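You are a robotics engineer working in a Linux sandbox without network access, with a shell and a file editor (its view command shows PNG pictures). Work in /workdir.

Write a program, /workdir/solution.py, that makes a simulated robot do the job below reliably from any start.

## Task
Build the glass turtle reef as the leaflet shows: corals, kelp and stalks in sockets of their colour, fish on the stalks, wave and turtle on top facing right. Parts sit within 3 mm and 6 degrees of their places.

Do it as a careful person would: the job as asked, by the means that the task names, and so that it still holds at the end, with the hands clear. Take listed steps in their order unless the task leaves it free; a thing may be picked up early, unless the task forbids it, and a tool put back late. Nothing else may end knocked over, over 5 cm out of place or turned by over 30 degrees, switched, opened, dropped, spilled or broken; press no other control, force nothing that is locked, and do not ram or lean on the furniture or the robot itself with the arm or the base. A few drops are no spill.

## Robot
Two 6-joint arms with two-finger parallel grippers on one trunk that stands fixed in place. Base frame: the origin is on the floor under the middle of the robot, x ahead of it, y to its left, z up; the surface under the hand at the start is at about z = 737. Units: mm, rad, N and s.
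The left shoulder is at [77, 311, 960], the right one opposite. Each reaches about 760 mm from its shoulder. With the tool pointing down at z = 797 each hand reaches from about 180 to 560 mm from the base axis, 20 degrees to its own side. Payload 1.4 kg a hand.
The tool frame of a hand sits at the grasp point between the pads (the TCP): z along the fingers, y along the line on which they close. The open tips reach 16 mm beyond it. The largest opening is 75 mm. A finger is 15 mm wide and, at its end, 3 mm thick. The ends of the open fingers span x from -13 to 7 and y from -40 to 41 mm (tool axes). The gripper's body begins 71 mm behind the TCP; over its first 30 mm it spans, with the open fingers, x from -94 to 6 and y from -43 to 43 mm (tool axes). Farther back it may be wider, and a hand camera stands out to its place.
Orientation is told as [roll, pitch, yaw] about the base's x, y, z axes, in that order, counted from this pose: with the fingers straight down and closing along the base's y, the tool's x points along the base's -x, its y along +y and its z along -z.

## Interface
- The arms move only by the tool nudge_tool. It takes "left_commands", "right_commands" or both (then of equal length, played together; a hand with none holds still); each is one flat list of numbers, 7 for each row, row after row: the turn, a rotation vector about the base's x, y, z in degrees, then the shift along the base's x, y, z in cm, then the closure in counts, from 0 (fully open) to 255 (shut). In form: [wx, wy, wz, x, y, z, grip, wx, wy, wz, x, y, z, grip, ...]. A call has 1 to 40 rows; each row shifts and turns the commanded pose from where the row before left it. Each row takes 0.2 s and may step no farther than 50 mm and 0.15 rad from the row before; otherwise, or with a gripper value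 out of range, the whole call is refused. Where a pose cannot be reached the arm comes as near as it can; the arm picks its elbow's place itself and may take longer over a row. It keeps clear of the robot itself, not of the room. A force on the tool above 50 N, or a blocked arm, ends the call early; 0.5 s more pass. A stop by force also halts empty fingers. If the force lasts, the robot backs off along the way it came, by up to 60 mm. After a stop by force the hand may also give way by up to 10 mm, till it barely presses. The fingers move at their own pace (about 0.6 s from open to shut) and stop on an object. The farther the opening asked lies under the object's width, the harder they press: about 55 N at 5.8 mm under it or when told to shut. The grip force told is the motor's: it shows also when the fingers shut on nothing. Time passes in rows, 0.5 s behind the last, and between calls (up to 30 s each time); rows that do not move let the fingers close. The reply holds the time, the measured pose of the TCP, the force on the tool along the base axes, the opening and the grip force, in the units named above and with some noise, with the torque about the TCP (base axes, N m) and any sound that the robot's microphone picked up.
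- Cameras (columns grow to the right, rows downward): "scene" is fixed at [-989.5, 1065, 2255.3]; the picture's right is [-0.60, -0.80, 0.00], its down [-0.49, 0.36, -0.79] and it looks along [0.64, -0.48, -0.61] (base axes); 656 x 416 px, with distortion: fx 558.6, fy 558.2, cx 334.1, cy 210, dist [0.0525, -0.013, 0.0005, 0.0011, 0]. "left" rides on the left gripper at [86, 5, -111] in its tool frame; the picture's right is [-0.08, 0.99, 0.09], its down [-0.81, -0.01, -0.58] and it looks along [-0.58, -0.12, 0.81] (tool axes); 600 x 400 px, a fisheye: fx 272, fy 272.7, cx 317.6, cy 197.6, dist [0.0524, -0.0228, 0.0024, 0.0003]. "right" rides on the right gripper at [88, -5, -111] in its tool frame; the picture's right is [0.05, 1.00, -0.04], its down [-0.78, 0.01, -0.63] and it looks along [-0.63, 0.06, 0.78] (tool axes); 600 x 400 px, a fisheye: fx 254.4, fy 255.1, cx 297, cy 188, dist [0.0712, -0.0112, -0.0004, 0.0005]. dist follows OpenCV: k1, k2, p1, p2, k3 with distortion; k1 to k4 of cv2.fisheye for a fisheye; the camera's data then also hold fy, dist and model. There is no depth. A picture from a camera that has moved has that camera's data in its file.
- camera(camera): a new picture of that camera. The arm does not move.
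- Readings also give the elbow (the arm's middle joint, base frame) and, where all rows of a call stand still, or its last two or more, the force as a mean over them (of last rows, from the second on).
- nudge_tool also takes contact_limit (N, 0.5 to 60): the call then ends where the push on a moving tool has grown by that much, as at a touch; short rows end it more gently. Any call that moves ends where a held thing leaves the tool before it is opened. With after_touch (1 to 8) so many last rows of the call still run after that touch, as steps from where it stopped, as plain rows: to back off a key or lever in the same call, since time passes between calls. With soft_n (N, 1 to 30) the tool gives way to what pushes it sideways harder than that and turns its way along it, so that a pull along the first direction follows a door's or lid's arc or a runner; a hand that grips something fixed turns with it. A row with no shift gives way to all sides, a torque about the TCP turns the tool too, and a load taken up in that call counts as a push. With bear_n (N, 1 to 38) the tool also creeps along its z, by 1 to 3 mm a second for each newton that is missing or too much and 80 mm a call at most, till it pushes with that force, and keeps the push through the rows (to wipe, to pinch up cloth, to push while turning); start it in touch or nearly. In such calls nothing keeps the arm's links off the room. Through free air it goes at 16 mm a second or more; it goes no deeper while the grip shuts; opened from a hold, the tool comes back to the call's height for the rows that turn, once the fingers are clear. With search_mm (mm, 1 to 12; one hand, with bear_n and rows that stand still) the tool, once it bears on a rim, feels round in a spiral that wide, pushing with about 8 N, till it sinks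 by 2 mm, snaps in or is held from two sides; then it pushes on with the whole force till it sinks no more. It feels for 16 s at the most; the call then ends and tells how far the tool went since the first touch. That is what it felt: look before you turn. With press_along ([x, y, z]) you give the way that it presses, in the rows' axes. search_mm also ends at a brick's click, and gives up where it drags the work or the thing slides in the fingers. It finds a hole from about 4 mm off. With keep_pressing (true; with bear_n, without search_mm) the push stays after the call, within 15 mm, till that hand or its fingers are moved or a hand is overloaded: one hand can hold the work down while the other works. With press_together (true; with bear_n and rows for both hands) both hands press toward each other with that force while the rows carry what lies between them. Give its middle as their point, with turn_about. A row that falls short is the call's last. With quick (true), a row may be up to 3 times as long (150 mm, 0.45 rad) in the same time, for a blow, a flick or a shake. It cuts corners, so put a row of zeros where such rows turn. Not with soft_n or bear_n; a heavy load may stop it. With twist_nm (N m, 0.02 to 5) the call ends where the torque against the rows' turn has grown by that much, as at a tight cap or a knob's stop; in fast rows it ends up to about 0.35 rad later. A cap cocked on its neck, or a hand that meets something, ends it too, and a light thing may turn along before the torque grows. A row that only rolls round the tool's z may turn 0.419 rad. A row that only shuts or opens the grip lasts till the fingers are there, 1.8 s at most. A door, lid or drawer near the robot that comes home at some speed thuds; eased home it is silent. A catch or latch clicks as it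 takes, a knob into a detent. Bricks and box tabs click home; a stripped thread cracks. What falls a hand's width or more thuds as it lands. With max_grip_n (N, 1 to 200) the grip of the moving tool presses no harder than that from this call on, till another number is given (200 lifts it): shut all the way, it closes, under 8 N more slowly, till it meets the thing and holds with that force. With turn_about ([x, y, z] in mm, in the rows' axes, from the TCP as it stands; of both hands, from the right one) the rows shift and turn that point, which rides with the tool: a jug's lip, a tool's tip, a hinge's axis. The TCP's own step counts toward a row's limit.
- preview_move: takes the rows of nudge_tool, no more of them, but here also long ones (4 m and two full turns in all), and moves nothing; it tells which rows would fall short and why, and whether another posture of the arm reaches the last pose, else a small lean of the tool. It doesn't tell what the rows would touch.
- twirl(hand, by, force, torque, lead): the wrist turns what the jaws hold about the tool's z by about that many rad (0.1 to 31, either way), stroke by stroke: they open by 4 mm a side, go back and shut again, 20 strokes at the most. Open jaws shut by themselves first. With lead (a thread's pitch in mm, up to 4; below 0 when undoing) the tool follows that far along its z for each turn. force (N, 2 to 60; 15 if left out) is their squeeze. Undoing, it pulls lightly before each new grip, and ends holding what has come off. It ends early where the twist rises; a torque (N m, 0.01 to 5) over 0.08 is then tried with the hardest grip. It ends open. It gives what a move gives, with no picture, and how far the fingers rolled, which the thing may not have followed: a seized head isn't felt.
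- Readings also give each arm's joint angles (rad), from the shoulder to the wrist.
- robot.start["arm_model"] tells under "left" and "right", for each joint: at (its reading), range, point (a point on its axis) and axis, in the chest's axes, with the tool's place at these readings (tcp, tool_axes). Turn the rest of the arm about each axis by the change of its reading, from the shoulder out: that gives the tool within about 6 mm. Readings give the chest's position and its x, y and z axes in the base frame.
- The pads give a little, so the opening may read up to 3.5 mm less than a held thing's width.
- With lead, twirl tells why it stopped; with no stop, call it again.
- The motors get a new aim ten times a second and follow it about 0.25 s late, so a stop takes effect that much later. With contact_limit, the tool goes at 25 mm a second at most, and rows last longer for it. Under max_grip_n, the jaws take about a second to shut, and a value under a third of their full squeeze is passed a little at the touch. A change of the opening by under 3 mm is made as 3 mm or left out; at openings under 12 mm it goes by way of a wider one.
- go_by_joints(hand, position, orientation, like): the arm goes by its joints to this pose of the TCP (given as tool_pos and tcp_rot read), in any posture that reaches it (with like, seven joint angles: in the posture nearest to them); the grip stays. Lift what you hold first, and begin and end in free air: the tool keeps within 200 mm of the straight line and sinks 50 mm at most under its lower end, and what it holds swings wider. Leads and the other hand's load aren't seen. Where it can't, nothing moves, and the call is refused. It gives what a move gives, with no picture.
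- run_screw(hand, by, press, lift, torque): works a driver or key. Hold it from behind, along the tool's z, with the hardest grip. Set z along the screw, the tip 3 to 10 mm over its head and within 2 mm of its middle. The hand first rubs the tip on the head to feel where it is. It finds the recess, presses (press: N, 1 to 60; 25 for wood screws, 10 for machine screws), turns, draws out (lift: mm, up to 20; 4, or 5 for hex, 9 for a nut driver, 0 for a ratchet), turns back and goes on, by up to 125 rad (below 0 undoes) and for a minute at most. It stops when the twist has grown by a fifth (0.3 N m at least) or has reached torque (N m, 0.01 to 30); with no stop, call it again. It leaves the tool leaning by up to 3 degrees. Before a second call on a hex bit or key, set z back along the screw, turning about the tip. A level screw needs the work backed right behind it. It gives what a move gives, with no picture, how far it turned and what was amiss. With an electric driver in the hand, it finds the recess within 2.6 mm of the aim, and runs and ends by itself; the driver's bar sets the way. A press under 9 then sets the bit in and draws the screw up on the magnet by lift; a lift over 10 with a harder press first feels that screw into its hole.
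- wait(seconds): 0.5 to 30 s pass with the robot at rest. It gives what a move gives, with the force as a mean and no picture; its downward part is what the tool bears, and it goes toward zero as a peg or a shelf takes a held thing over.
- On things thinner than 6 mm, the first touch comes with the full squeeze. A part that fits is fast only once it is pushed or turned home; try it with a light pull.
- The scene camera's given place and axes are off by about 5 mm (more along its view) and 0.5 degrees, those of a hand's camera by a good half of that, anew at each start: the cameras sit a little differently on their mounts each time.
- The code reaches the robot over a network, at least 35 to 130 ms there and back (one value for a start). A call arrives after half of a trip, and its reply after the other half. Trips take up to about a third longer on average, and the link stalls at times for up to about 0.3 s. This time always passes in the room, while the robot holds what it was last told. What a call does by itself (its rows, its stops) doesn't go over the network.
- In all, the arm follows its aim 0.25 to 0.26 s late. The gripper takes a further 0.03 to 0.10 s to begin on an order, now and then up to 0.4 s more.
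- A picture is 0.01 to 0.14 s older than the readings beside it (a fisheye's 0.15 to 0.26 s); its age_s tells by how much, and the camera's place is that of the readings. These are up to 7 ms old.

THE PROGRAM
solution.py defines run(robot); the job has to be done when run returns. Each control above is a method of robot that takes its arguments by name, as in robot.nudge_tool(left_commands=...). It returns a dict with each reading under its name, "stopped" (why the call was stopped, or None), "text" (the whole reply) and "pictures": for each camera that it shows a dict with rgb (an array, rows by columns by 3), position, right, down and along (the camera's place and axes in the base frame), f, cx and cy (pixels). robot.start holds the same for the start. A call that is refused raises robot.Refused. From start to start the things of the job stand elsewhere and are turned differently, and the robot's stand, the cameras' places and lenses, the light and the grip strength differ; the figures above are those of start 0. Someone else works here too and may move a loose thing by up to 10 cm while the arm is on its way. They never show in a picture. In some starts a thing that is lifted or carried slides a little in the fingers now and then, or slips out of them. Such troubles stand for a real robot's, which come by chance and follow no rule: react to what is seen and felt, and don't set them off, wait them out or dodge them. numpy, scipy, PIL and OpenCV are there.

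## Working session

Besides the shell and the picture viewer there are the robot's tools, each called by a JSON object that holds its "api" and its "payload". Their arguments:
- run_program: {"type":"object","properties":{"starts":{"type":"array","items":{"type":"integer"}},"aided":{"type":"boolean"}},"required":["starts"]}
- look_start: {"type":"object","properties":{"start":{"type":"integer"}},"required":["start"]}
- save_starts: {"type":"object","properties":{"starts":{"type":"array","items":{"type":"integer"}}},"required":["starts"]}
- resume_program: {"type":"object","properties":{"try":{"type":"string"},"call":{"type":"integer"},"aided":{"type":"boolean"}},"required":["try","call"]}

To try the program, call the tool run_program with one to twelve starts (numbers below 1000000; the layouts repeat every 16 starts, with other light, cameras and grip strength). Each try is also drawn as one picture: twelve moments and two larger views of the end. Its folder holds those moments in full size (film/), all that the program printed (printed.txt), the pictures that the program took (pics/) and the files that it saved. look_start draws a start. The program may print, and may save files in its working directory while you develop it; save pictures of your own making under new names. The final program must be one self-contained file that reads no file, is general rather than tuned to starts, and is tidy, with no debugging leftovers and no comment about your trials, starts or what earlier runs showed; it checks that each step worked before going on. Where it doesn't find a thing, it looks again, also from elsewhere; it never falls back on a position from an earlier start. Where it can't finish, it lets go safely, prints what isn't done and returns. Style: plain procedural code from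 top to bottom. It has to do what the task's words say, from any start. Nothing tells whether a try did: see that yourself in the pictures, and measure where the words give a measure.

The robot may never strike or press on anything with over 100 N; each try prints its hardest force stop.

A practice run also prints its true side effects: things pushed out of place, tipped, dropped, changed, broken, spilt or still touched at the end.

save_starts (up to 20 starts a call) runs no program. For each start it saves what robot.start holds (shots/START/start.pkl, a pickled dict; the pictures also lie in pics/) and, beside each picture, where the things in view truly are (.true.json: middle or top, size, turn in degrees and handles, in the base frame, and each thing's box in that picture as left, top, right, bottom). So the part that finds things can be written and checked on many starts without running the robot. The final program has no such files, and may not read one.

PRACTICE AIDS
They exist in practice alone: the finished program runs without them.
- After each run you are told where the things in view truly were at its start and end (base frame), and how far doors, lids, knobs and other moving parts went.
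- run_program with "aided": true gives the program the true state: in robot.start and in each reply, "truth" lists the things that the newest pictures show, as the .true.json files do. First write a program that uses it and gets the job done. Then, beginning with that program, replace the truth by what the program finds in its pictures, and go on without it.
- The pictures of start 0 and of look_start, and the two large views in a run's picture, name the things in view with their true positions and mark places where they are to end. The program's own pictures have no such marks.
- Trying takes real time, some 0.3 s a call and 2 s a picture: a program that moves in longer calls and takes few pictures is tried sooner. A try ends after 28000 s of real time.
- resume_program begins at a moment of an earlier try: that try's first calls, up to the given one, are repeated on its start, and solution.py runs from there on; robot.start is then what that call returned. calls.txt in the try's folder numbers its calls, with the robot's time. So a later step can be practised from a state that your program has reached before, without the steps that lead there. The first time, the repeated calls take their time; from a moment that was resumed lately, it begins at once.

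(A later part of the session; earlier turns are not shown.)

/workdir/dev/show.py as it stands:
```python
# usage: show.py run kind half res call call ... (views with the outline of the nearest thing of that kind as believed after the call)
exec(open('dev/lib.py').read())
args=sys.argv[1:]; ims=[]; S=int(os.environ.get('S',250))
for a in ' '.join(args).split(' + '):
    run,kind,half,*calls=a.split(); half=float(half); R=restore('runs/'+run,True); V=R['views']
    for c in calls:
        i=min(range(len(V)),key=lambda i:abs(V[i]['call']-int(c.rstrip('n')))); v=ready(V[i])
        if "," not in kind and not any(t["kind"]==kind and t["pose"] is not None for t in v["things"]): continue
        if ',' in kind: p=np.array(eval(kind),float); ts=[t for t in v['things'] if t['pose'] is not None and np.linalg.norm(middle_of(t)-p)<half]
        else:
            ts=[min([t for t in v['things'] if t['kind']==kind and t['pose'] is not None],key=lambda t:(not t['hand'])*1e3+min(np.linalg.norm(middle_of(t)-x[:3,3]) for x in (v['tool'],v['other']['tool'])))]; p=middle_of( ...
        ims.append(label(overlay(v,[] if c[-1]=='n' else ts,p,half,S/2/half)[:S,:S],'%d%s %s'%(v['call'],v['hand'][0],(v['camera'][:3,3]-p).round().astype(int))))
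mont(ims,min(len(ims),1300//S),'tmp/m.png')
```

View /workdir/tmp/m.png

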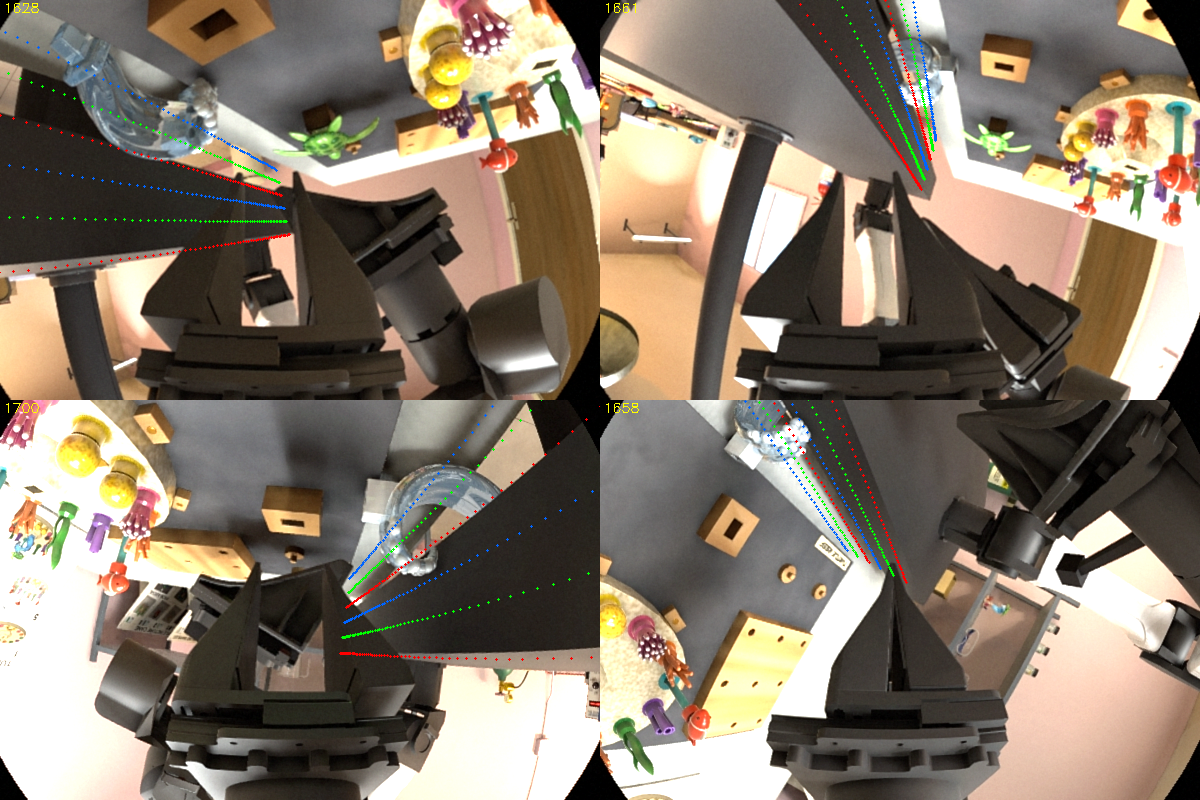

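```bash
cd /workdir && export OMP_NUM_THREADS=1 && cat dev/t_up.py; python3 dev/t_up.py runs/027_* | cut -c1-170 | tail -130
```

```text
import re,sys,numpy as np
def vec(s): return np.array([float(x) for x in re.findall(r'-?\d+\.?\d*',s)])
rows=[]
for d in sys.argv[1:]:
    L=open(d+'/notes.txt').read().splitlines()
    for i,l in enumerate(L):
        if 'UPRIGHT [' not in l: continue
        mv=lambda s:(vec(s.split('at')[1].split('lag')[0]),vec(s.split('lag')[1].split(']')[0]),vec(s.split(' F ')[1].split(']')[0]),float(s.split('gap')[1].split()[0]))
        a=mv(next(x for x in L[i::-1] if ' move ' in x)); b=mv(next(x for x in L[i:] if ' move ' in x))
        c=next((x for x in L[i:i+12] if 'CONFIRM fish' in x),None)
        if not c: continue
        up=vec(l.split('UPRIGHT')[1]); ch=vec(c.split('[')[2]); step=int(next(x for x in L[i::-1] if ' PLAN ' in x).split()[2])
        fw={15:(0,1),16:(-1,0),17:(1,0)}[step]; fw=np.array(fw); sd=np.array([-fw[1],fw[0]])
        end=up+ch
        rows.append((np.hypot(*end[3:5]),d[-3:],step,'w%.0f'%a[3],'Fz %.1f'%(a[2][2]-b[2][2]),'jump f%.1f s%.1f z%.1f'%((b[0]-a[0])[:2]@fw,(b[0]-a[0])[:2]@sd,(b[0]-a[0])[2]),'held f%.1f z%.1f p%.1f'%(up[3:5]@fw,up[5],up[:2]@sd),'end f%.1f s%.1f z%.1f pitch %.1f yaw %.1f'%(end[3:5]@fw,end[3:5]@sd,end[5],end[:2]@sd,end[2])))
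for r in sorted(rows): print('%.1f'%r[0],*r[1:])
0.1 186 15 w35 Fz -0.7 jump f-0.3 s-1.0 z0.2 held f0.6 z0.3 p1.6 end f0.1 s0.0 z-0.1 pitch 0.1 yaw 4.4
0.2 174 17 w14 Fz 0.2 jump f0.1 s-0.5 z0.2 held f1.1 z-0.2 p-0.1 end f-0.0 s0.2 z-0.1 pitch -0.3 yaw 0.7
0.2 186 16 w15 Fz 0.5 jump f-0.1 s0.2 z-0.7 held f-0.2 z0.3 p0.8 end f-0.1 s-0.1 z0.1 pitch -1.3 yaw 0.1
0.2 180 16 w33 Fz 0.7 jump f0.0 s0.8 z-1.3 held f0.2 z0.3 p1.5 end f-0.2 s0.1 z-0.3 pitch -1.2 yaw 1.8
0.2 175 17 w14 Fz 5.8 jump f-3.6 s2.4 z-5.0 held f0.5 z0.2 p0.4 end f-0.2 s-0.1 z0.5 pitch -1.0 yaw -0.3
0.2 181 15 w14 Fz 3.4 jump f0.3 s-0.5 z0.5 held f0.6 z0.1 p0.0 end f0.1 s0.1 z-0.3 pitch -0.6 yaw 0.3
0.2 185 17 w14 Fz 1.2 jump f-0.1 s-0.1 z0.1 held f0.4 z-0.2 p1.1 end f0.0 s0.2 z0.3 pitch -1.1 yaw 1.4
0.2 187 17 w33 Fz 0.3 jump f-0.2 s-0.1 z-0.8 held f0.3 z0.4 p1.7 end f-0.1 s0.2 z-0.1 pitch -1.1 yaw -0.4
0.2 184 16 w14 Fz 0.7 jump f-0.1 s0.0 z0.0 held f0.1 z-0.1 p0.8 end f0.1 s0.2 z-0.1 pitch -1.2 yaw -4.9
0.3 184 17 w33 Fz 4.3 jump f0.3 s0.1 z0.4 held f0.9 z0.1 p0.8 end f0.1 s0.2 z-0.1 pitch -0.9 yaw -0.8
0.3 182 15 w14 Fz 2.2 jump f0.2 s0.4 z0.3 held f-0.3 z-0.1 p1.3 end f-0.2 s-0.2 z-0.2 pitch -0.9 yaw -1.6
0.3 175 15 w14 Fz 3.6 jump f0.6 s1.4 z-0.2 held f-0.6 z0.3 p1.1 end f-0.2 s-0.2 z0.3 pitch -9.0 yaw 4.9
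0.3 185 16 w14 Fz -1.1 jump f-0.6 s0.1 z-0.5 held f0.3 z0.3 p-0.4 end f-0.2 s0.3 z-0.4 pitch -0.7 yaw 0.6
0.3 176 17 w14 Fz 1.2 jump f-0.7 s1.1 z-1.8 held f-0.2 z0.2 p0.7 end f-0.3 s0.2 z0.2 pitch -1.4 yaw -2.2
0.4 172 17 w14 Fz 2.5 jump f-1.7 s1.8 z-1.5 held f-0.1 z0.0 p-1.2 end f-0.4 s0.1 z0.2 pitch -1.2 yaw -2.3
0.4 174 17 w14 Fz 2.3 jump f-0.2 s0.5 z-0.3 held f-0.3 z0.2 p-1.5 end f-0.2 s0.3 z0.5 pitch -7.4 yaw -0.1
0.4 182 16 w14 Fz -0.6 jump f-0.4 s-0.3 z0.7 held f0.0 z0.2 p0.8 end f-0.1 s0.4 z0.0 pitch -0.4 yaw 2.6
0.4 182 17 w14 Fz 2.2 jump f-0.1 s-0.8 z-0.6 held f0.2 z0.1 p0.7 end f0.1 s0.4 z0.1 pitch -0.5 yaw 0.5
0.5 176 16 w14 Fz 0.8 jump f-0.2 s0.1 z-0.5 held f0.3 z0.4 p2.1 end f-0.3 s0.4 z0.1 pitch -1.1 yaw -0.6
0.6 180 17 w14 Fz 3.3 jump f-0.5 s1.3 z0.0 held f0.3 z0.3 p0.1 end f-0.5 s0.3 z0.3 pitch -0.6 yaw -0.3
0.6 185 15 w14 Fz 2.4 jump f0.1 s0.1 z-0.1 held f0.7 z-0.2 p1.1 end f-0.5 s0.3 z-0.3 pitch -1.1 yaw 2.4
0.6 181 16 w14 Fz 1.2 jump f0.5 s-0.3 z-0.3 held f-0.4 z0.5 p0.4 end f-0.5 s0.3 z0.2 pitch -2.4 yaw 1.2
0.6 172 15 w14 Fz 1.3 jump f-0.4 s0.2 z-0.2 held f-0.1 z0.1 p0.8 end f-0.3 s0.5 z-0.0 pitch -1.1 yaw 1.9
0.6 173 15 w15 Fz 1.1 jump f-0.3 s0.5 z-1.3 held f-0.1 z0.1 p1.6 end f-0.1 s0.6 z-0.2 pitch -0.5 yaw -0.6
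0.6 174 15 w14 Fz 3.1 jump f0.1 s-0.2 z0.3 held f0.1 z0.2 p1.1 end f-0.1 s-0.6 z-0.1 pitch -1.4 yaw 2.9
0.6 173 15 w14 Fz 1.8 jump f0.2 s1.1 z1.1 held f0.1 z0.4 p0.1 end f-0.2 s0.6 z0.2 pitch -0.2 yaw -5.8
0.7 175 16 w14 Fz 0.2 jump f-0.7 s0.8 z-0.7 held f-0.1 z0.2 p0.3 end f-0.3 s0.6 z-0.2 pitch -1.7 yaw -0.4
0.7 172 16 w14 Fz -0.2 jump f0.6 s-0.1 z-1.0 held f-0.3 z0.1 p1.0 end f-0.7 s0.1 z0.1 pitch -1.1 yaw 0.1
0.7 187 16 w14 Fz 0.2 jump f0.2 s0.9 z0.2 held f0.2 z0.5 p1.2 end f-0.7 s0.1 z-0.4 pitch -0.4 yaw -1.5
0.7 173 17 w15 Fz -0.6 jump f0.7 s0.4 z-0.1 held f-0.0 z0.4 p-0.1 end f-0.7 s0.2 z-0.2 pitch -1.0 yaw -1.9
0.7 187 16 w33 Fz 3.2 jump f0.4 s0.1 z-0.4 held f-0.3 z-0.2 p0.7 end f-0.7 s-0.1 z0.1 pitch -8.1 yaw 0.8
0.7 173 16 w15 Fz 0.3 jump f-0.6 s0.4 z-0.4 held f-0.2 z0.4 p0.6 end f-0.6 s-0.4 z-0.2 pitch -1.2 yaw -0.2
0.8 180 17 w14 Fz 0.2 jump f-1.7 s0.9 z-0.4 held f-0.2 z-0.1 p-0.9 end f-0.8 s-0.1 z0.3 pitch -6.3 yaw -3.9
0.8 176 15 w14 Fz 0.3 jump f0.1 s-0.5 z-0.4 held f-0.3 z0.0 p1.4 end f-0.7 s0.4 z-0.0 pitch -1.3 yaw 1.6
0.8 187 15 w14 Fz 1.7 jump f0.1 s-1.0 z0.6 held f-0.1 z0.0 p1.0 end f-0.8 s0.3 z-0.0 pitch -1.5 yaw 3.4
0.9 175 15 w14 Fz 1.2 jump f-0.5 s0.6 z-1.5 held f0.4 z0.7 p0.3 end f-0.6 s0.6 z0.1 pitch -0.6 yaw 2.0
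1.1 172 16 w14 Fz 5.2 jump f0.6 s-0.3 z-0.7 held f0.2 z0.5 p0.8 end f-1.1 s-0.1 z0.0 pitch -8.7 yaw 0.4
1.2 184 15 w33 Fz -0.2 jump f1.1 s0.6 z-0.2 held f-1.0 z0.0 p0.1 end f-1.0 s0.6 z-0.2 pitch -1.2 yaw 0.2
1.3 186 16 w15 Fz 3.3 jump f5.2 s-2.4 z-3.6 held f-0.3 z0.3 p1.7 end f-1.2 s-0.3 z0.6 pitch -9.7 yaw 1.7
1.5 174 16 w15 Fz 0.3 jump f0.6 s0.9 z0.2 held f-0.1 z0.2 p2.1 end f-1.5 s0.2 z0.1 pitch -2.3 yaw -1.4
1.6 181 17 w33 Fz 0.7 jump f-0.0 s-1.1 z-0.4 held f0.2 z0.4 p0.8 end f-1.6 s-0.3 z-0.0 pitch -2.3 yaw 0.6
1.6 175 17 w14 Fz 6.7 jump f-1.5 s2.4 z-2.0 held f0.3 z0.5 p1.2 end f-1.6 s0.0 z0.3 pitch -2.9 yaw 0.6
1.7 186 17 w15 Fz 4.4 jump f-2.8 s-1.2 z-1.6 held f1.0 z0.7 p-1.1 end f-1.7 s0.4 z0.1 pitch -3.1 yaw 1.6
1.7 180 15 w14 Fz 1.4 jump f0.5 s0.2 z-1.0 held f0.2 z0.5 p0.1 end f-1.6 s0.6 z-0.3 pitch -1.8 yaw 3.4
1.8 186 16 w15 Fz 3.0 jump f4.3 s-1.3 z-2.2 held f-0.8 z0.7 p1.4 end f-1.8 s-0.1 z0.2 pitch -2.1 yaw -0.8
1.9 175 17 w14 Fz 6.1 jump f-3.2 s2.0 z-3.9 held f0.9 z-0.3 p2.1 end f-1.8 s-0.4 z0.6 pitch -2.9 yaw -0.2
1.9 174 16 w14 Fz 5.0 jump f1.3 s-1.0 z-1.6 held f1.1 z-0.4 p1.7 end f-1.9 s0.3 z-0.1 pitch -2.8 yaw -1.3
2.1 186 17 w15 Fz 2.5 jump f-2.0 s-1.5 z-2.0 held f1.2 z0.3 p0.1 end f-2.1 s-0.5 z-0.2 pitch -2.4 yaw 0.5
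2.2 175 15 w14 Fz 0.6 jump f0.1 s-0.2 z0.3 held f-0.8 z0.1 p-0.2 end f-2.0 s0.9 z0.3 pitch -7.4 yaw -1.8
2.3 172 16 w14 Fz 4.9 jump f0.7 s-0.5 z-4.5 held f0.7 z0.3 p0.9 end f-2.3 s0.2 z0.3 pitch -6.3 yaw 4.6
2.5 173 15 w15 Fz -0.1 jump f-1.0 s0.8 z-1.0 held f1.5 z0.0 p0.1 end f-2.5 s-0.1 z0.4 pitch -10.1 yaw 2.5
2.6 175 17 w14 Fz 0.5 jump f-0.2 s0.7 z-0.1 held f-0.1 z0.3 p0.5 end f-2.6 s0.4 z0.4 pitch -3.7 yaw -0.1
2.7 181 16 w14 Fz 2.7 jump f0.8 s-0.5 z-0.8 held f-0.3 z0.1 p1.0 end f-2.7 s-0.2 z0.2 pitch -10.7 yaw 2.4
2.8 175 17 w14 Fz 3.4 jump f-0.5 s0.3 z-0.3 held f0.7 z0.2 p-0.6 end f-2.7 s0.3 z0.2 pitch -3.9 yaw -0.5
3.0 184 16 w14 Fz -0.4 jump f0.1 s0.0 z-0.2 held f-0.3 z0.2 p1.4 end f-2.9 s0.5 z0.3 pitch -12.3 yaw -0.7
3.0 182 15 w14 Fz 1.4 jump f-0.3 s0.5 z-0.4 held f-0.2 z-0.2 p1.2 end f-3.0 s-0.4 z-0.2 pitch -11.3 yaw -0.1
3.0 173 17 w14 Fz 0.2 jump f0.7 s0.2 z-0.2 held f0.0 z-0.1 p-0.7 end f-3.0 s-0.2 z-0.0 pitch -12.5 yaw -0.2
3.0 173 15 w15 Fz 1.6 jump f-1.0 s1.1 z-1.5 held f0.6 z0.1 p0.7 end f-2.8 s1.2 z0.2 pitch -11.9 yaw 0.5
3.0 174 15 w14 Fz 1.4 jump f0.7 s0.3 z-0.3 held f-0.7 z0.4 p1.9 end f-3.0 s-0.2 z0.3 pitch -10.7 yaw -1.9
3.1 173 15 w15 Fz -0.7 jump f-0.1 s0.4 z-0.4 held f0.4 z1.1 p1.1 end f-3.0 s0.2 z0.3 pitch -12.8 yaw -0.1
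3.1 174 15 w14 Fz 0.0 jump f0.3 s0.5 z-1.6 held f0.2 z0.4 p1.3 end f-3.1 s-0.2 z0.1 pitch -11.9 yaw -0.8
3.1 173 15 w15 Fz 3.4 jump f-0.0 s1.2 z-1.0 held f-0.7 z-0.1 p1.6 end f-3.1 s0.5 z0.2 pitch -11.6 yaw 1.9
3.1 173 15 w15 Fz -0.2 jump f-0.6 s0.9 z-2.7 held f0.3 z-0.0 p0.7 end f-3.1 s0.5 z0.3 pitch -12.1 yaw 4.1
3.1 173 15 w15 Fz 1.1 jump f0.0 s0.0 z0.2 held f0.1 z0.4 p0.4 end f-3.1 s-0.4 z0.6 pitch -10.7 yaw -7.5
3.2 173 15 w15 Fz 2.5 jump f0.8 s1.2 z-0.5 held f-0.4 z0.4 p0.5 end f-3.2 s-0.0 z0.5 pitch -12.6 yaw 3.3
3.2 174 15 w15 Fz 1.7 jump f0.0 s-0.1 z0.0 held f0.2 z0.2 p1.2 end f-3.1 s-0.4 z0.1 pitch -12.2 yaw -2.8
3.2 174 15 w15 Fz 0.6 jump f-0.4 s0.2 z-0.3 held f0.3 z-0.2 p1.4 end f-3.2 s0.5 z-0.1 pitch -11.6 yaw -0.5
3.3 173 15 w15 Fz 2.4 jump f0.0 s-0.5 z-0.0 held f0.1 z0.5 p1.4 end f-3.3 s0.3 z0.5 pitch -12.1 yaw 2.3
3.3 182 17 w14 Fz 0.7 jump f0.6 s-0.1 z-0.2 held f0.3 z-0.0 p0.4 end f-3.2 s-0.4 z0.3 pitch -11.2 yaw 1.8
3.3 182 17 w33 Fz 1.3 jump f-0.1 s-0.0 z0.1 held f0.2 z0.3 p0.8 end f-2.9 s-1.5 z0.3 pitch -11.4 yaw 1.5
3.3 173 15 w15 Fz 3.7 jump f0.9 s1.3 z-0.5 held f-1.8 z0.4 p1.1 end f-3.3 s0.3 z0.4 pitch -12.1 yaw 0.9
3.3 174 16 w14 Fz 2.6 jump f0.6 s-0.2 z-0.9 held f1.0 z0.3 p1.4 end f-3.3 s-0.2 z0.3 pitch -12.0 yaw -2.7
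3.3 174 15 w14 Fz -0.4 jump f-0.7 s-1.4 z0.4 held f0.6 z0.2 p1.6 end f-3.3 s0.3 z0.3 pitch -11.6 yaw -3.2
3.4 173 15 w15 Fz 5.0 jump f1.4 s2.3 z-1.3 held f0.4 z0.5 p1.4 end f-3.2 s0.9 z0.4 pitch -12.6 yaw 4.6
3.4 182 15 w14 Fz 1.5 jump f0.6 s0.8 z-0.2 held f0.3 z-0.2 p0.1 end f-3.4 s0.4 z0.2 pitch -12.2 yaw 0.6
3.4 184 16 w14 Fz 1.1 jump f-0.3 s-0.0 z0.5 held f-0.5 z0.2 p0.8 end f-3.1 s1.5 z0.5 pitch -11.2 yaw 2.2
3.4 173 16 w15 Fz 1.9 jump f0.8 s1.0 z-2.0 held f-0.3 z-0.1 p-0.7 end f-3.4 s0.1 z0.6 pitch -11.7 yaw 4.9
3.4 174 15 w15 Fz 2.2 jump f1.0 s0.8 z-1.1 held f-0.9 z0.6 p2.0 end f-3.4 s-0.5 z0.3 pitch -11.5 yaw -2.3
3.5 173 15 w15 Fz 3.3 jump f0.5 s1.4 z-1.9 held f-0.3 z0.8 p1.6 end f-3.0 s1.7 z0.4 pitch -11.4 yaw -0.3
3.5 173 15 w15 Fz 3.3 jump f0.4 s1.1 z-1.1 held f-0.5 z0.3 p1.5 end f-3.3 s1.2 z0.3 pitch -11.9 yaw 5.6
3.5 175 15 w14 Fz 5.6 jump f2.2 s1.2 z-4.3 held f0.2 z0.7 p1.2 end f-3.5 s-0.1 z0.3 pitch -10.8 yaw 2.0
3.5 173 15 w14 Fz 4.0 jump f0.9 s0.9 z-1.4 held f0.6 z-0.5 p0.8 end f-3.2 s1.4 z0.2 pitch -11.3 yaw -0.7
3.6 173 15 w15 Fz -0.3 jump f-0.7 s1.3 z-2.8 held f-0.3 z0.1 p0.3 end f-3.4 s1.0 z0.2 pitch -11.8 yaw 0.0
3.6 173 15 w15 Fz 3.7 jump f-0.5 s1.0 z-0.4 held f0.1 z0.2 p-0.1 end f-3.6 s0.4 z0.5 pitch -10.2 yaw -8.9
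3.6 173 15 w15 Fz 4.8 jump f1.0 s1.6 z-1.6 held f-0.8 z0.7 p1.4 end f-3.0 s1.9 z0.2 pitch -12.9 yaw 4.8
3.6 173 15 w15 Fz 1.6 jump f0.7 s-1.1 z0.3 held f0.2 z0.8 p0.5 end f-3.5 s0.9 z0.3 pitch -10.9 yaw -2.1
3.6 173 15 w15 Fz 3.1 jump f3.6 s2.9 z-3.6 held f-0.7 z0.2 p0.6 end f-3.4 s1.2 z0.4 pitch -11.8 yaw 0.5
3.6 173 15 w15 Fz -0.2 jump f-0.3 s-0.2 z-0.5 held f0.1 z1.4 p0.6 end f-3.6 s0.6 z0.4 pitch -11.4 yaw -11.5
3.7 173 15 w15 Fz 2.8 jump f1.0 s1.8 z-1.4 held f0.4 z0.3 p0.8 end f-3.6 s0.9 z0.1 pitch -11.5 yaw 1.1
3.7 173 15 w35 Fz 5.6 jump f0.2 s0.1 z0.2 held f0.2 z0.1 p1.9 end f-3.6 s0.8 z0.1 pitch -11.0 yaw 1.2
3.9 173 15 w15 Fz 4.1 jump f0.3 s1.2 z-1.5 held f-0.1 z0.3 p1.6 end f-3.9 s0.6 z0.2 pitch -11.5 yaw 1.1
4.1 187 16 w14 Fz -0.2 jump f0.4 s1.2 z-0.7 held f0.3 z0.1 p1.8 end f0.0 s4.0 z-0.4 pitch -0.6 yaw 0.1
6.8 173 15 w15 Fz 10.4 jump f10.4 s8.5 z-9.8 held f-4.4 z9.2 p4.8 end f-6.5 s-2.1 z8.5 pitch 4.0 yaw -2.4
```

```bash
cd /workdir && cat dev/x_fish.py; ls -d runs/026*; grep -h EXP runs/026_*/notes.txt | head -2 | cut -c1-1500; cat dev/harness.py 2>/dev/null | head -80
```

```text
_LIMIT=4200
import json as _json
_old_upright=stand_upright
_R=np.random.default_rng(int(_t0:=__import__('time').time()*1000)%100000)
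def ease(hand, thing, aim, within):
    for k in range(9):
        if thing["hand"] != hand:
            return
        miss, command = difference(aim, thing["pose"]), ARM[hand]["command"]
        if k and np.linalg.norm(miss[3:] * (1, 1, 0.6)) < within + 0.05 * k:
            return
        step = difference(nudged(thing["pose"], np.r_[miss[:3] * (k == 0), 0.75 * miss[3:] if k == 0 else np.clip(0.7 * miss[3:], -2, 2)]) @ inverse(thing["seat"]), tool_now(hand))
        play(hand, line(command, nudged(command, (step.reshape(2, 3) @ board_from_base(hand)[:3, :3]).ravel()), 1.5), 0)
def tilts():
    out={}
    for t in JOB['reading'].get('truth',[]):
        if 'fish' in t['name']:
            p=apply(board_from_base(),np.array(t['centre'],float)); k=int(np.argmin([np.linalg.norm(entry_of(s)[:2,3]-p[:2]) for s in (15,16,17)]))
            out[t['name'][-4:]+str(15+k)]=[t.get('tilt'),*np.round(p-entry_of(15+k)[:3,3],1).tolist()]
    return out
def rel(thing,place):
    return None if thing['pose'] is None else np.round(difference(inverse(place)@thing['pose'],np.eye(4))*[57.3,57.3,57.3,1,1,1],2).tolist()
def stand_upright(hand, thing, place, watchers):
    def aim(fwd,pitch,rise): return place @ pose(turn(EY*pitch),(fwd,0,rise))
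    v=dict(kind=str(_R.choice(['new','old','press'],p=[.78,.1,.12])),rise=float(_R.choice([.8,2,3.5])),rock=float(_R.choice([.1,.15])),fwd=float(_R.choice([0,1,2])),pitch=float(_R.choice([-.03,.01,.05])),soft=int(_R.integers(2)))
    v.update(step=JOB.get('step'),before=rel(thing,place),width=opening(hand),hand=hand,lean=float(np.degrees(np.arccos(-tool_now(hand)[2,2]))),t0=tilts(),time=JOB['reading']['time_s'])
    if v['before'][3]>-2: ease(hand,thing,aim(-5,-.07,1.5),9)
    if v['kind']=='old':
        _old_upright(hand,thing,place,watchers)
    else:
        if v['kind']=='new': ease(hand,thing,aim(55*v['rock'],v['rock'],v['rise']),1.0)
        ease(hand,thing,aim(v['fwd']+1.5*(v['kind']=='new'),v['pitch'],v['rise']),2.0)
        views=[look(w) for w in watchers]
        if thing['hand']==hand: confirm(thing,views)
        if v['kind']=='new': ease(hand,thing,aim(v['fwd'],v['pitch'],v['rise']),.45)
        else:
            ease(hand,thing,aim(v['fwd']/2-.5,v['pitch'],1),.45); c=ARM[hand]['command']
            play(hand,line(c,shifted(c,-5*EZ),1.5),4); play(hand,[c])
        v.update(held=rel(thing,place),t1=tilts(),F=JOB['reading'][hand+'_wrist_force'][2])
        if v['soft'] and thing['hand']==hand: grip(hand,0,max_grip_n=2); v['gf']=JOB['reading'][hand+'_grasp_force']
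        draw_back(hand)
    if thing['pose'] is None: return False
    views=[look(w) for w in watchers]
    p,_,share=fit_thing(thing,thing['pose'],views,np.diag([.06,.06,.15,3,3,2])**2)
    if share>.3: thing['pose']=p
    v.update(end=rel(thing,place),share=float(share),t2=tilts())
    note('EXP',_json.dumps(v))
    return confirm(thing,views)
def run(robot):
    begin(robot)
    views = look_round(find_board())
    learn_colours(views)
    find_things(views)
    for step in (10,11,12): build_in(step)
    TOLERANCE[:]*=4
    for step in (15,16,17): build_in(step)
    TOLERANCE[:]/=4
    for _ in range(40):
        for step in (15,16,17):
            JOB['step']=step; entry=entry_of(step); JOB['failures'].clear()
            t=next((t for t in JOB['things'] if t['goal']==step),None)
            for k in range(4):
                if t is None or misfit(t,entry)>5: break
                cost,move=next_move(t,entry); note('PLAN',step,'fish',cost); checkpoint()
                if not move: break
                h=move['hand']; t['misses']=0
                if take(h,t,move["grip"],move["width"]):
                    vs=measure_held(h,t,middle_of(t)); stand_upright(h,t,sunk(t,entry),sorted({x['hand'] for x in vs}) or [h])
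                elif t['pose'] is not None:
                    JOB['failures'].append((h,t['pose']@move['grip'])); inspect(t)
runs/026_start160
runs/026_start161
runs/026_start162
runs/026_start163
runs/026_start164
runs/026_start165
runs/026_start166
runs/026_start167
runs/026_start168
runs/026_start169
runs/026_start170
runs/026_start171
[277] EXP {"kind": "new", "rise": 3.5, "rock": 0.1, "fwd": 2.0, "pitch": 0.01, "soft": 0, "step": 15, "before": [-0.26, 1.11, -0.14, -3.25, -1.58, -1.83], "width": 14.4, "hand": "left", "lean": 61.45045582903848, "t0": {"talk17": [0, 4.2, -1.8, -26.4], "talk16": [0, 5.4, -1.6, -26.4], "talk15": [3, 5.5, -4.4, -26.4], "fish16": [0, -130.7, 160.1, -43.4]}, "time": 439.5, "held": [0.77, 0.37, 0.35, 1.99, -0.23, 3.77], "t1": {"talk17": [0, 4.0, -2.6, -26.2], "talk16": [0, 5.3, -1.6, -26.2], "talk15": [2, 3.8, -2.9, -26.2], "fish16": [0, -130.8, 160.1, -43.2]}, "F": -0.6, "end": [0.09, -0.79, -0.08, 0.26, 0.04, 0.08], "share": 0.8603351955307262, "t2": {"talk17": [0, 3.9, -2.5, -26.0], "talk16": [0, 5.3, -1.5, -26.0], "talk15": [0, 4.7, -3.0, -26.0], "fish16": [0, -131.0, 160.1, -43.0]}}
[329] EXP {"kind": "new", "rise": 0.8, "rock": 0.15, "fwd": 1.0, "pitch": 0.01, "soft": 0, "step": 16, "before": [-0.38, -0.24, -0.19, 1.5, 0.64, -0.18], "width": 14.2, "hand": "left", "lean": 4.249732932139051, "t0": {"talk17": [0, 4.0, -2.5, -25.8], "talk16": [3, 4.1, -2.3, -25.8], "talk15": [0, 4.8, -3.0, -25.8], "fish16": [2, 6.3, -1.8, 9.2]}, "time": 525.3, "held": [-0.02, 0.19, 0.12, 1.42, -0.09, 0.45], "t1": {"talk17": [0, 4.1, -2.5, -25.8], "talk16": [3, 3.2, -2.1, -25.8], "talk15": [0, 3.8, -2.8, -25.8], "fish16": [2, 5.1, -2.5, 9.2]}, "F": 2.1, "end": [-0.35, -3.48, -0.08, -4.49, -0.24, 0.83], "share": 0.8089171974522293, "t2": {"talk17": [0, 4.1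, -2.5, -25.7], "talk16": [4, 6.3, -1.8, -25.7], "talk15": [0, 3.8, -2.8, -25.7], "fish16": [11, 13.3, -2.3, 9.3]}}


# ---- development harness (never in the final file)
import pickle as _pickle, time as _time, traceback as _tb, os as _os
np.set_printoptions(precision=2, suppress=True, linewidth=250, legacy="1.25")
_REC = dict(calls=[], views=[], t0=_time.time(), base=0)
def note(*a):
    print("[%d]" % (len(_REC["calls"]) + _REC["base"]), *a, file=_REC.get("out"))
def keep_view(v):
    _REC["views"].append(dict({k: x for k, x in v.items() if not (isinstance(x, np.ndarray) and x.size > 1000) and k != "masks"}, n=len(_REC["calls"]), call=len(_REC["calls"]) + _REC["base"], seat=camera_seat(v["hand"]), board=board_from_base(), things=[dict(t) for t in JOB["things"]]))
def checkpoint():
    if "out" not in _REC: return
    _os.makedirs("ck", exist_ok=True)
    _pickle.dump(({k: v for k, v in JOB.items() if k not in ("robot", "reading")}, {h: {k: v for k, v in a.items() if k not in ("lens", "rays")} for h, a in ARM.items()}, {k: v for k, v in JOB["reading"].items() if k != "pictures"}), open("ck/%d.pkl" % (len(_REC["calls"]) + _REC["base"]), "wb"))
def resume(robot, run, call):
    class S: start = _pickle.load(open("/workdir/runs/%s/rec.pkl" % run, "rb"))["start"]
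    begin(S); job, arm, reading = _pickle.load(open("/workdir/runs/%s/ck/%d.pkl" % (run, call), "rb"))
    JOB.update(job, robot=robot, reading=reading); _REC.update(base=call, start=S.start, parent=_pickle.load(open("/workdir/runs/%s/rec.pkl" % run, "rb")).get("parent") or run)
    for h in HANDS: ARM[h].update(arm[h])
def extra_text(r):
    skip = ("left_", "right_", "chest", "time_s", "stopped", "text", "truth", "pictures", "left joints allow", "right joints allow", "stops so far")
    return {k: v for k, v in r.items() if not k.startswith(skip)} or ""
class _Rec:
    def __init__(s, robot): s.r = robot; s.start = robot.start; s.Refused = robot.Refused
    def __getattr__(s, name):
        def call(**kw):
            if _time.time() - _REC["t0"] > globals().get("_LIMIT", 1e9): raise TimeoutError()
            t = _time.time()
            try: r = getattr(s.r, name)(**kw)
            except s.Refused as e:
                _REC["calls"].append((name, kw, str(e))); note("REFUSED", e); raise
            c = dict(r, real=_time.time() - t); c["pictures"] = {k: {a: b for a, b in p.items() if a != "rgb"} for k, p in r["pictures"].items()}
            _REC["calls"].append((name, kw, c))
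            return r
        return call
_run = run
def run(robot):
    _REC["out"] = open("notes.txt", "w", buffering=1)
    try: _run(_Rec(robot))
    except TimeoutError: note("CUT by my own time limit")
    except Exception:
        note(_tb.format_exc()); raise
    finally:
        note("real %.0f s cpu %.0f s" % (_time.time() - _REC["t0"], _time.process_time()))
        _pickle.dump(dict(start=_REC.get("start", robot.start), parent=_REC.get("parent"), calls=_REC["calls"], views=_REC["views"], fit=JOB.get("fit"), things=JOB.get("things")), open("rec.pkl", "wb"))
```

```bash
cd /workdir && export OMP_NUM_THREADS=1 && awk -F'[][]' '$2>=655 && $2<=720' runs/027_start173/notes.txt | cut -c1-170 | sed -E 's/ +/ /g' | head -64
```

```text
[655] move right 2 at [ 65.16 -11.34 78.01] lag [-0.5 2.04 -2.43] 0.5 F [0.3, 0.7, 1.4] gap 25.4 0.0 
[656] move right 3 at [ 66.95 -10.59 77.81] lag [-2.3 1.24 -2.23] 0.4 F [1.6, 0.2, 2.6] gap 14.9 16.9 
[656] TAKE fish right gap 14.9 of 14.9 lean 55 [ 0. 0. 14.42]
[657] move right 3 at [ 66.92 -10.6 77.69] lag [-2.5 1.54 -2.13] 0.5 F [0.7, -1.0, 1.5] gap 14.6 34.7 
[658] look right 43/89 [-0.1 -0.02 -0.17 0.38 -1.11 -0.21] 
[659] route left 0 2.4 24 [5 5] [60. 36.68]
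[660] move left 27 at [ 23.43 48.44 111.51] lag [-0.47 -1.24 -3.13] 0.4 F [0.6, 0.6, 0.1] gap 24.3 0.0 
[661] look left 70/144 [-0.12 -0.04 -0.04 0.74 -0.61 0.41] 
[661] HELD fish 2 share 0.96 sd 0.3 [ 1.43 0.59 -0.6 -0.07 0.65 -0.54]
[662] move right 12 at [69.47 1.93 83.09] lag [-0.48 1.19 -2.14] 0.9 F [-2.5, -1.5, -0.1] gap 14.6 34.6 
[663] move right 2 at [68.99 2.81 80.79] lag [-0.22 1.04 -2.33] 0.8 F [-2.8, -0.4, 0.0] gap 14.6 34.7 
[664] move right 2 at [68.93 2.57 79.42] lag [-0.12 1.55 -2.05] 0.7 F [-3.1, -2.9, 1.4] gap 14.6 34.6 
[665] move right 8 at [69.9 -7.26 80.49] lag [-1.02 2.5 0.33] 0.4 F [1.6, 0.6, -0.9] gap 14.6 34.7 
[666] move right 2 at [69.51 -6.01 80.4 ] lag [-0.58 2.59 -0.41] 0.4 F [1.6, 1.3, -0.1] gap 14.6 34.1 
[667] move right 2 at [69.3 -5. 80.28] lag [-0.65 2.69 -1.2 ] 0.4 F [0.3, -0.1, 1.1] gap 14.6 34.5 
[668] move right 2 at [69.3 -5. 80.28] lag [-0.77 3.01 -2. ] 0.4 F [0.1, -0.8, 0.8] gap 14.6 34.5 
[669] move right 2 at [70.12 -4.47 79.42] lag [-1.5 2.53 -2.1 ] 0.3 F [2.1, 0.5, 1.6] gap 14.6 34.1 
[670] look right 102/162 [-0.11 -0.02 -0.14 0.39 -1.21 -0.22] 
[671] look left 73/145 [-0.12 -0.04 -0.03 0.64 -0.54 0.36] 
[671] CONFIRM fish 2 share 0.85 [ 0.29 0.57 -0.54 -0.03 -0.17 -0.08]
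[672] move right 2 at [70.21 -4.23 79.51] lag [-2.3 2.08 -2.31] 0.4 F [1.9, 1.4, 1.4] gap 14.6 34.7 
[673] move right 2 at [69.55 -2.77 79.27] lag [-2.39 0.37 -2.25] 0.7 F [3.7, 0.8, 2.4] gap 14.6 34.3 
[674] move right 2 at [68.75 -3.13 79.48] lag [-2.34 -0.16 -2.44] 0.6 F [2.5, 1.1, 1.3] gap 14.6 34.3 
[675] move right 2 at [68.21 -3.32 79.29] lag [-1.66 -0.83 -2.41] 0.6 F [3.5, 1.5, 1.0] gap 14.6 34.3 
[675] UPRIGHT [-0.07 0.21 -0.28 -0.89 1.46 0.01]
[676] move right 3 at [67.36 -4.36 78.34] lag [-1.06 0.47 -1.41] 0.4 F [0.8, 0.9, 1.1] gap 24.6 0.0 
[677] move right 10 at [ 69.11 -37.43 110.54] lag [-2.07 1.89 0.43] 0.7 F [-0.2, 0.1, -1.2] gap 24.6 0.1 
[678] look right 132/208 [-0.08 0.06 0.03 -0.5 0.09 -1.21] 
[679] look left 74/146 [-0.12 -0.03 -0.03 0.61 -0.49 0.36] 
[679] CONFIRM fish 2 share 0.86 [10.2 1.14 2.79 0.98 -4. 0.36]
[679] PLAN 15 fish 1.3 [69.23 -1.69 60.98] ['left', 14.935, None, '']
[680] route right 0 3.2 32 [5 5] [51.09 60. ]
[681] move right 32 at [-165.07 -511.46 305.19] lag [-2.74 2.39 -0.57] 0.5 F [0.5, -0.7, 1.5] gap 24.6 0.1 
[682] route left 1 2.9 29 [5 5] [60. 60.]
[683] move left 32 at [ 71.08 15.64 129.59] lag [-1.64 -1.43 -5.45] 0.1 F [-1.9, 1.0, -0.6] gap 24.3 0.1 
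[684] look left 139/210 [ 0.06 0.05 0.07 0.23 0.26 -0.2 ] 
[684] CONFIRM fish 1 share 0.79 [ 0.6 -0. 3.5 0.33 -0.6 0.03]
[686] move left 9 at [70.91 -0.7 86.78] lag [-1.12 -0.79 -4.92] 0.5 F [0.4, 0.3, 0.3] gap 24.3 0.2 
[687] move left 2 at [68.19 0.04 80.83] lag [ 0.89 -1.76 -1.41] 0.6 F [3.6, -1.6, -0.4] gap 24.3 0.1 
[688] move left 2 at [70.1 -1.33 82.66] lag [ 0.3 -1.64 -2.51] 0.4 F [-1.8, 1.5, 0.3] gap 24.3 0.1 
[689] move left 3 at [70.94 -1.66 83.36] lag [-0.7 -1.54 -3.21] 0.4 F [1.9, -1.4, 1.2] gap 14.9 14.1 
[689] TAKE fish left gap 14.9 of 14.9 lean 19 [ 0. -0. 14.42]
[690] move left 3 at [70.83 -1.53 83.39] lag [-0.4 -1.44 -3.21] 0.3 F [2.0, -0.1, 0.8] gap 14.6 34.3 
[691] look left 134/192 [ 0.19 0.02 0.23 0.53 1.67 -0.19] 
[692] route right 0 2.5 25 [5 5] [60. 35.54]
[693] move right 28 at [ 36.59 -139.92 58.58] lag [-0.47 -0.04 -0.22] 0.4 F [0.3, 0.4, 0.7] gap 24.6 0.0 
[694] look right 111/178 [ 0.08 -0.05 0.01 -0.28 0.6 0.32] 
[694] HELD fish 2 share 0.83 sd 0.4 [ 0.93 0.94 -0.09 0.02 -1.18 0.17]
[695] move left 15 at [68.25 15.95 83.75] lag [ 0.68 -0.32 -1.54] 0.3 F [-1.3, -0.3, -0.2] gap 14.6 34.2 
[696] move left 2 at [69.8 15.38 84.22] lag [-0.35 -0.29 -4.47] 0.2 F [-0.6, 0.6, 0.0] gap 14.6 34.4 
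[697] move left 2 at [69.23 15.72 82.47] lag [-0.39 -0.39 -5.16] 0.3 F [0.0, -0.5, 0.6] gap 14.6 34.1 
[698] move left 2 at [68.99 15.86 81.4 ] lag [-0.38 -0.94 -5.46] 0.3 F [-0.7, 0.0, 0.3] gap 14.6 34.2 
[699] move left 9 at [69.24 7.38 88.24] lag [-0.38 -0.05 -4.85] 0.7 F [-1.8, 1.4, -0.6] gap 14.6 34.2 
[700] move left 2 at [68.35 8.07 85.78] lag [ 0.14 -0.65 -4.85] 0.5 F [-0.1, 0.2, 0.2] gap 14.6 34.9 
[701] move left 2 at [68.14 8.23 83.34] lag [ 1.12 -0.8 -4.96] 0.6 F [-0.9, -0.2, 0.6] gap 14.6 34.2 
[702] move left 2 at [69.49 7.44 81.63] lag [ 0.53 -0.56 -4.42] 0.6 F [-1.6, 1.0, 2.0] gap 14.6 34.5 
[703] look left 117/188 [0.12 0. 0.19 0.25 1.08 0.55] 
[704] look right 108/178 [ 0.07 -0.05 0. -0.25 0.57 0.29] 
[704] CONFIRM fish 2 share 0.88 [-0.31 -1.55 -1.34 0.12 0.39 0.11]
[704] UPRIGHT [-1.37 -1.26 -1.68 0.33 0.14 0.54]
[705] move left 3 at [70.01 7.46 81.59] lag [-0.17 -0.96 -3.62] 0.2 F [-2.3, 0.4, -0.4] gap 24.6 0.0 
[706] move left 11 at [ 70.17 32.23 120.92] lag [-0.62 -0.9 -1.15] 0.4 F [0.4, -0.9, -1.5] gap 24.6 0.1 
[707] look left 119/195 [ 0.12 0.14 0.07 -0.6 -0.05 -0.89] 
[708] look right 106/179 [ 0.07 -0.05 0.01 -0.23 0.54 0.28] 
```

```bash
cd /workdir && export OMP_NUM_THREADS=1 && L=$(awk -F'[][]' '$2>=640 && $2<=1460' runs/027_start173/notes.txt | grep -E "look|UPRIGHT" | grep -B1 UPRIGHT | grep look | awk -F'[][]' '{printf "%s ",$2}'); echo $L; S=215 python3 dev/show.py 027_start173 69.3,0.8,62 32 $L
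```

```text
640 671 704 733 767 801 839 874 910 947 980 1017 1050 1086 1121 1155 1205 1235 1262 1294 1327 1360 1389 1417 1448
```

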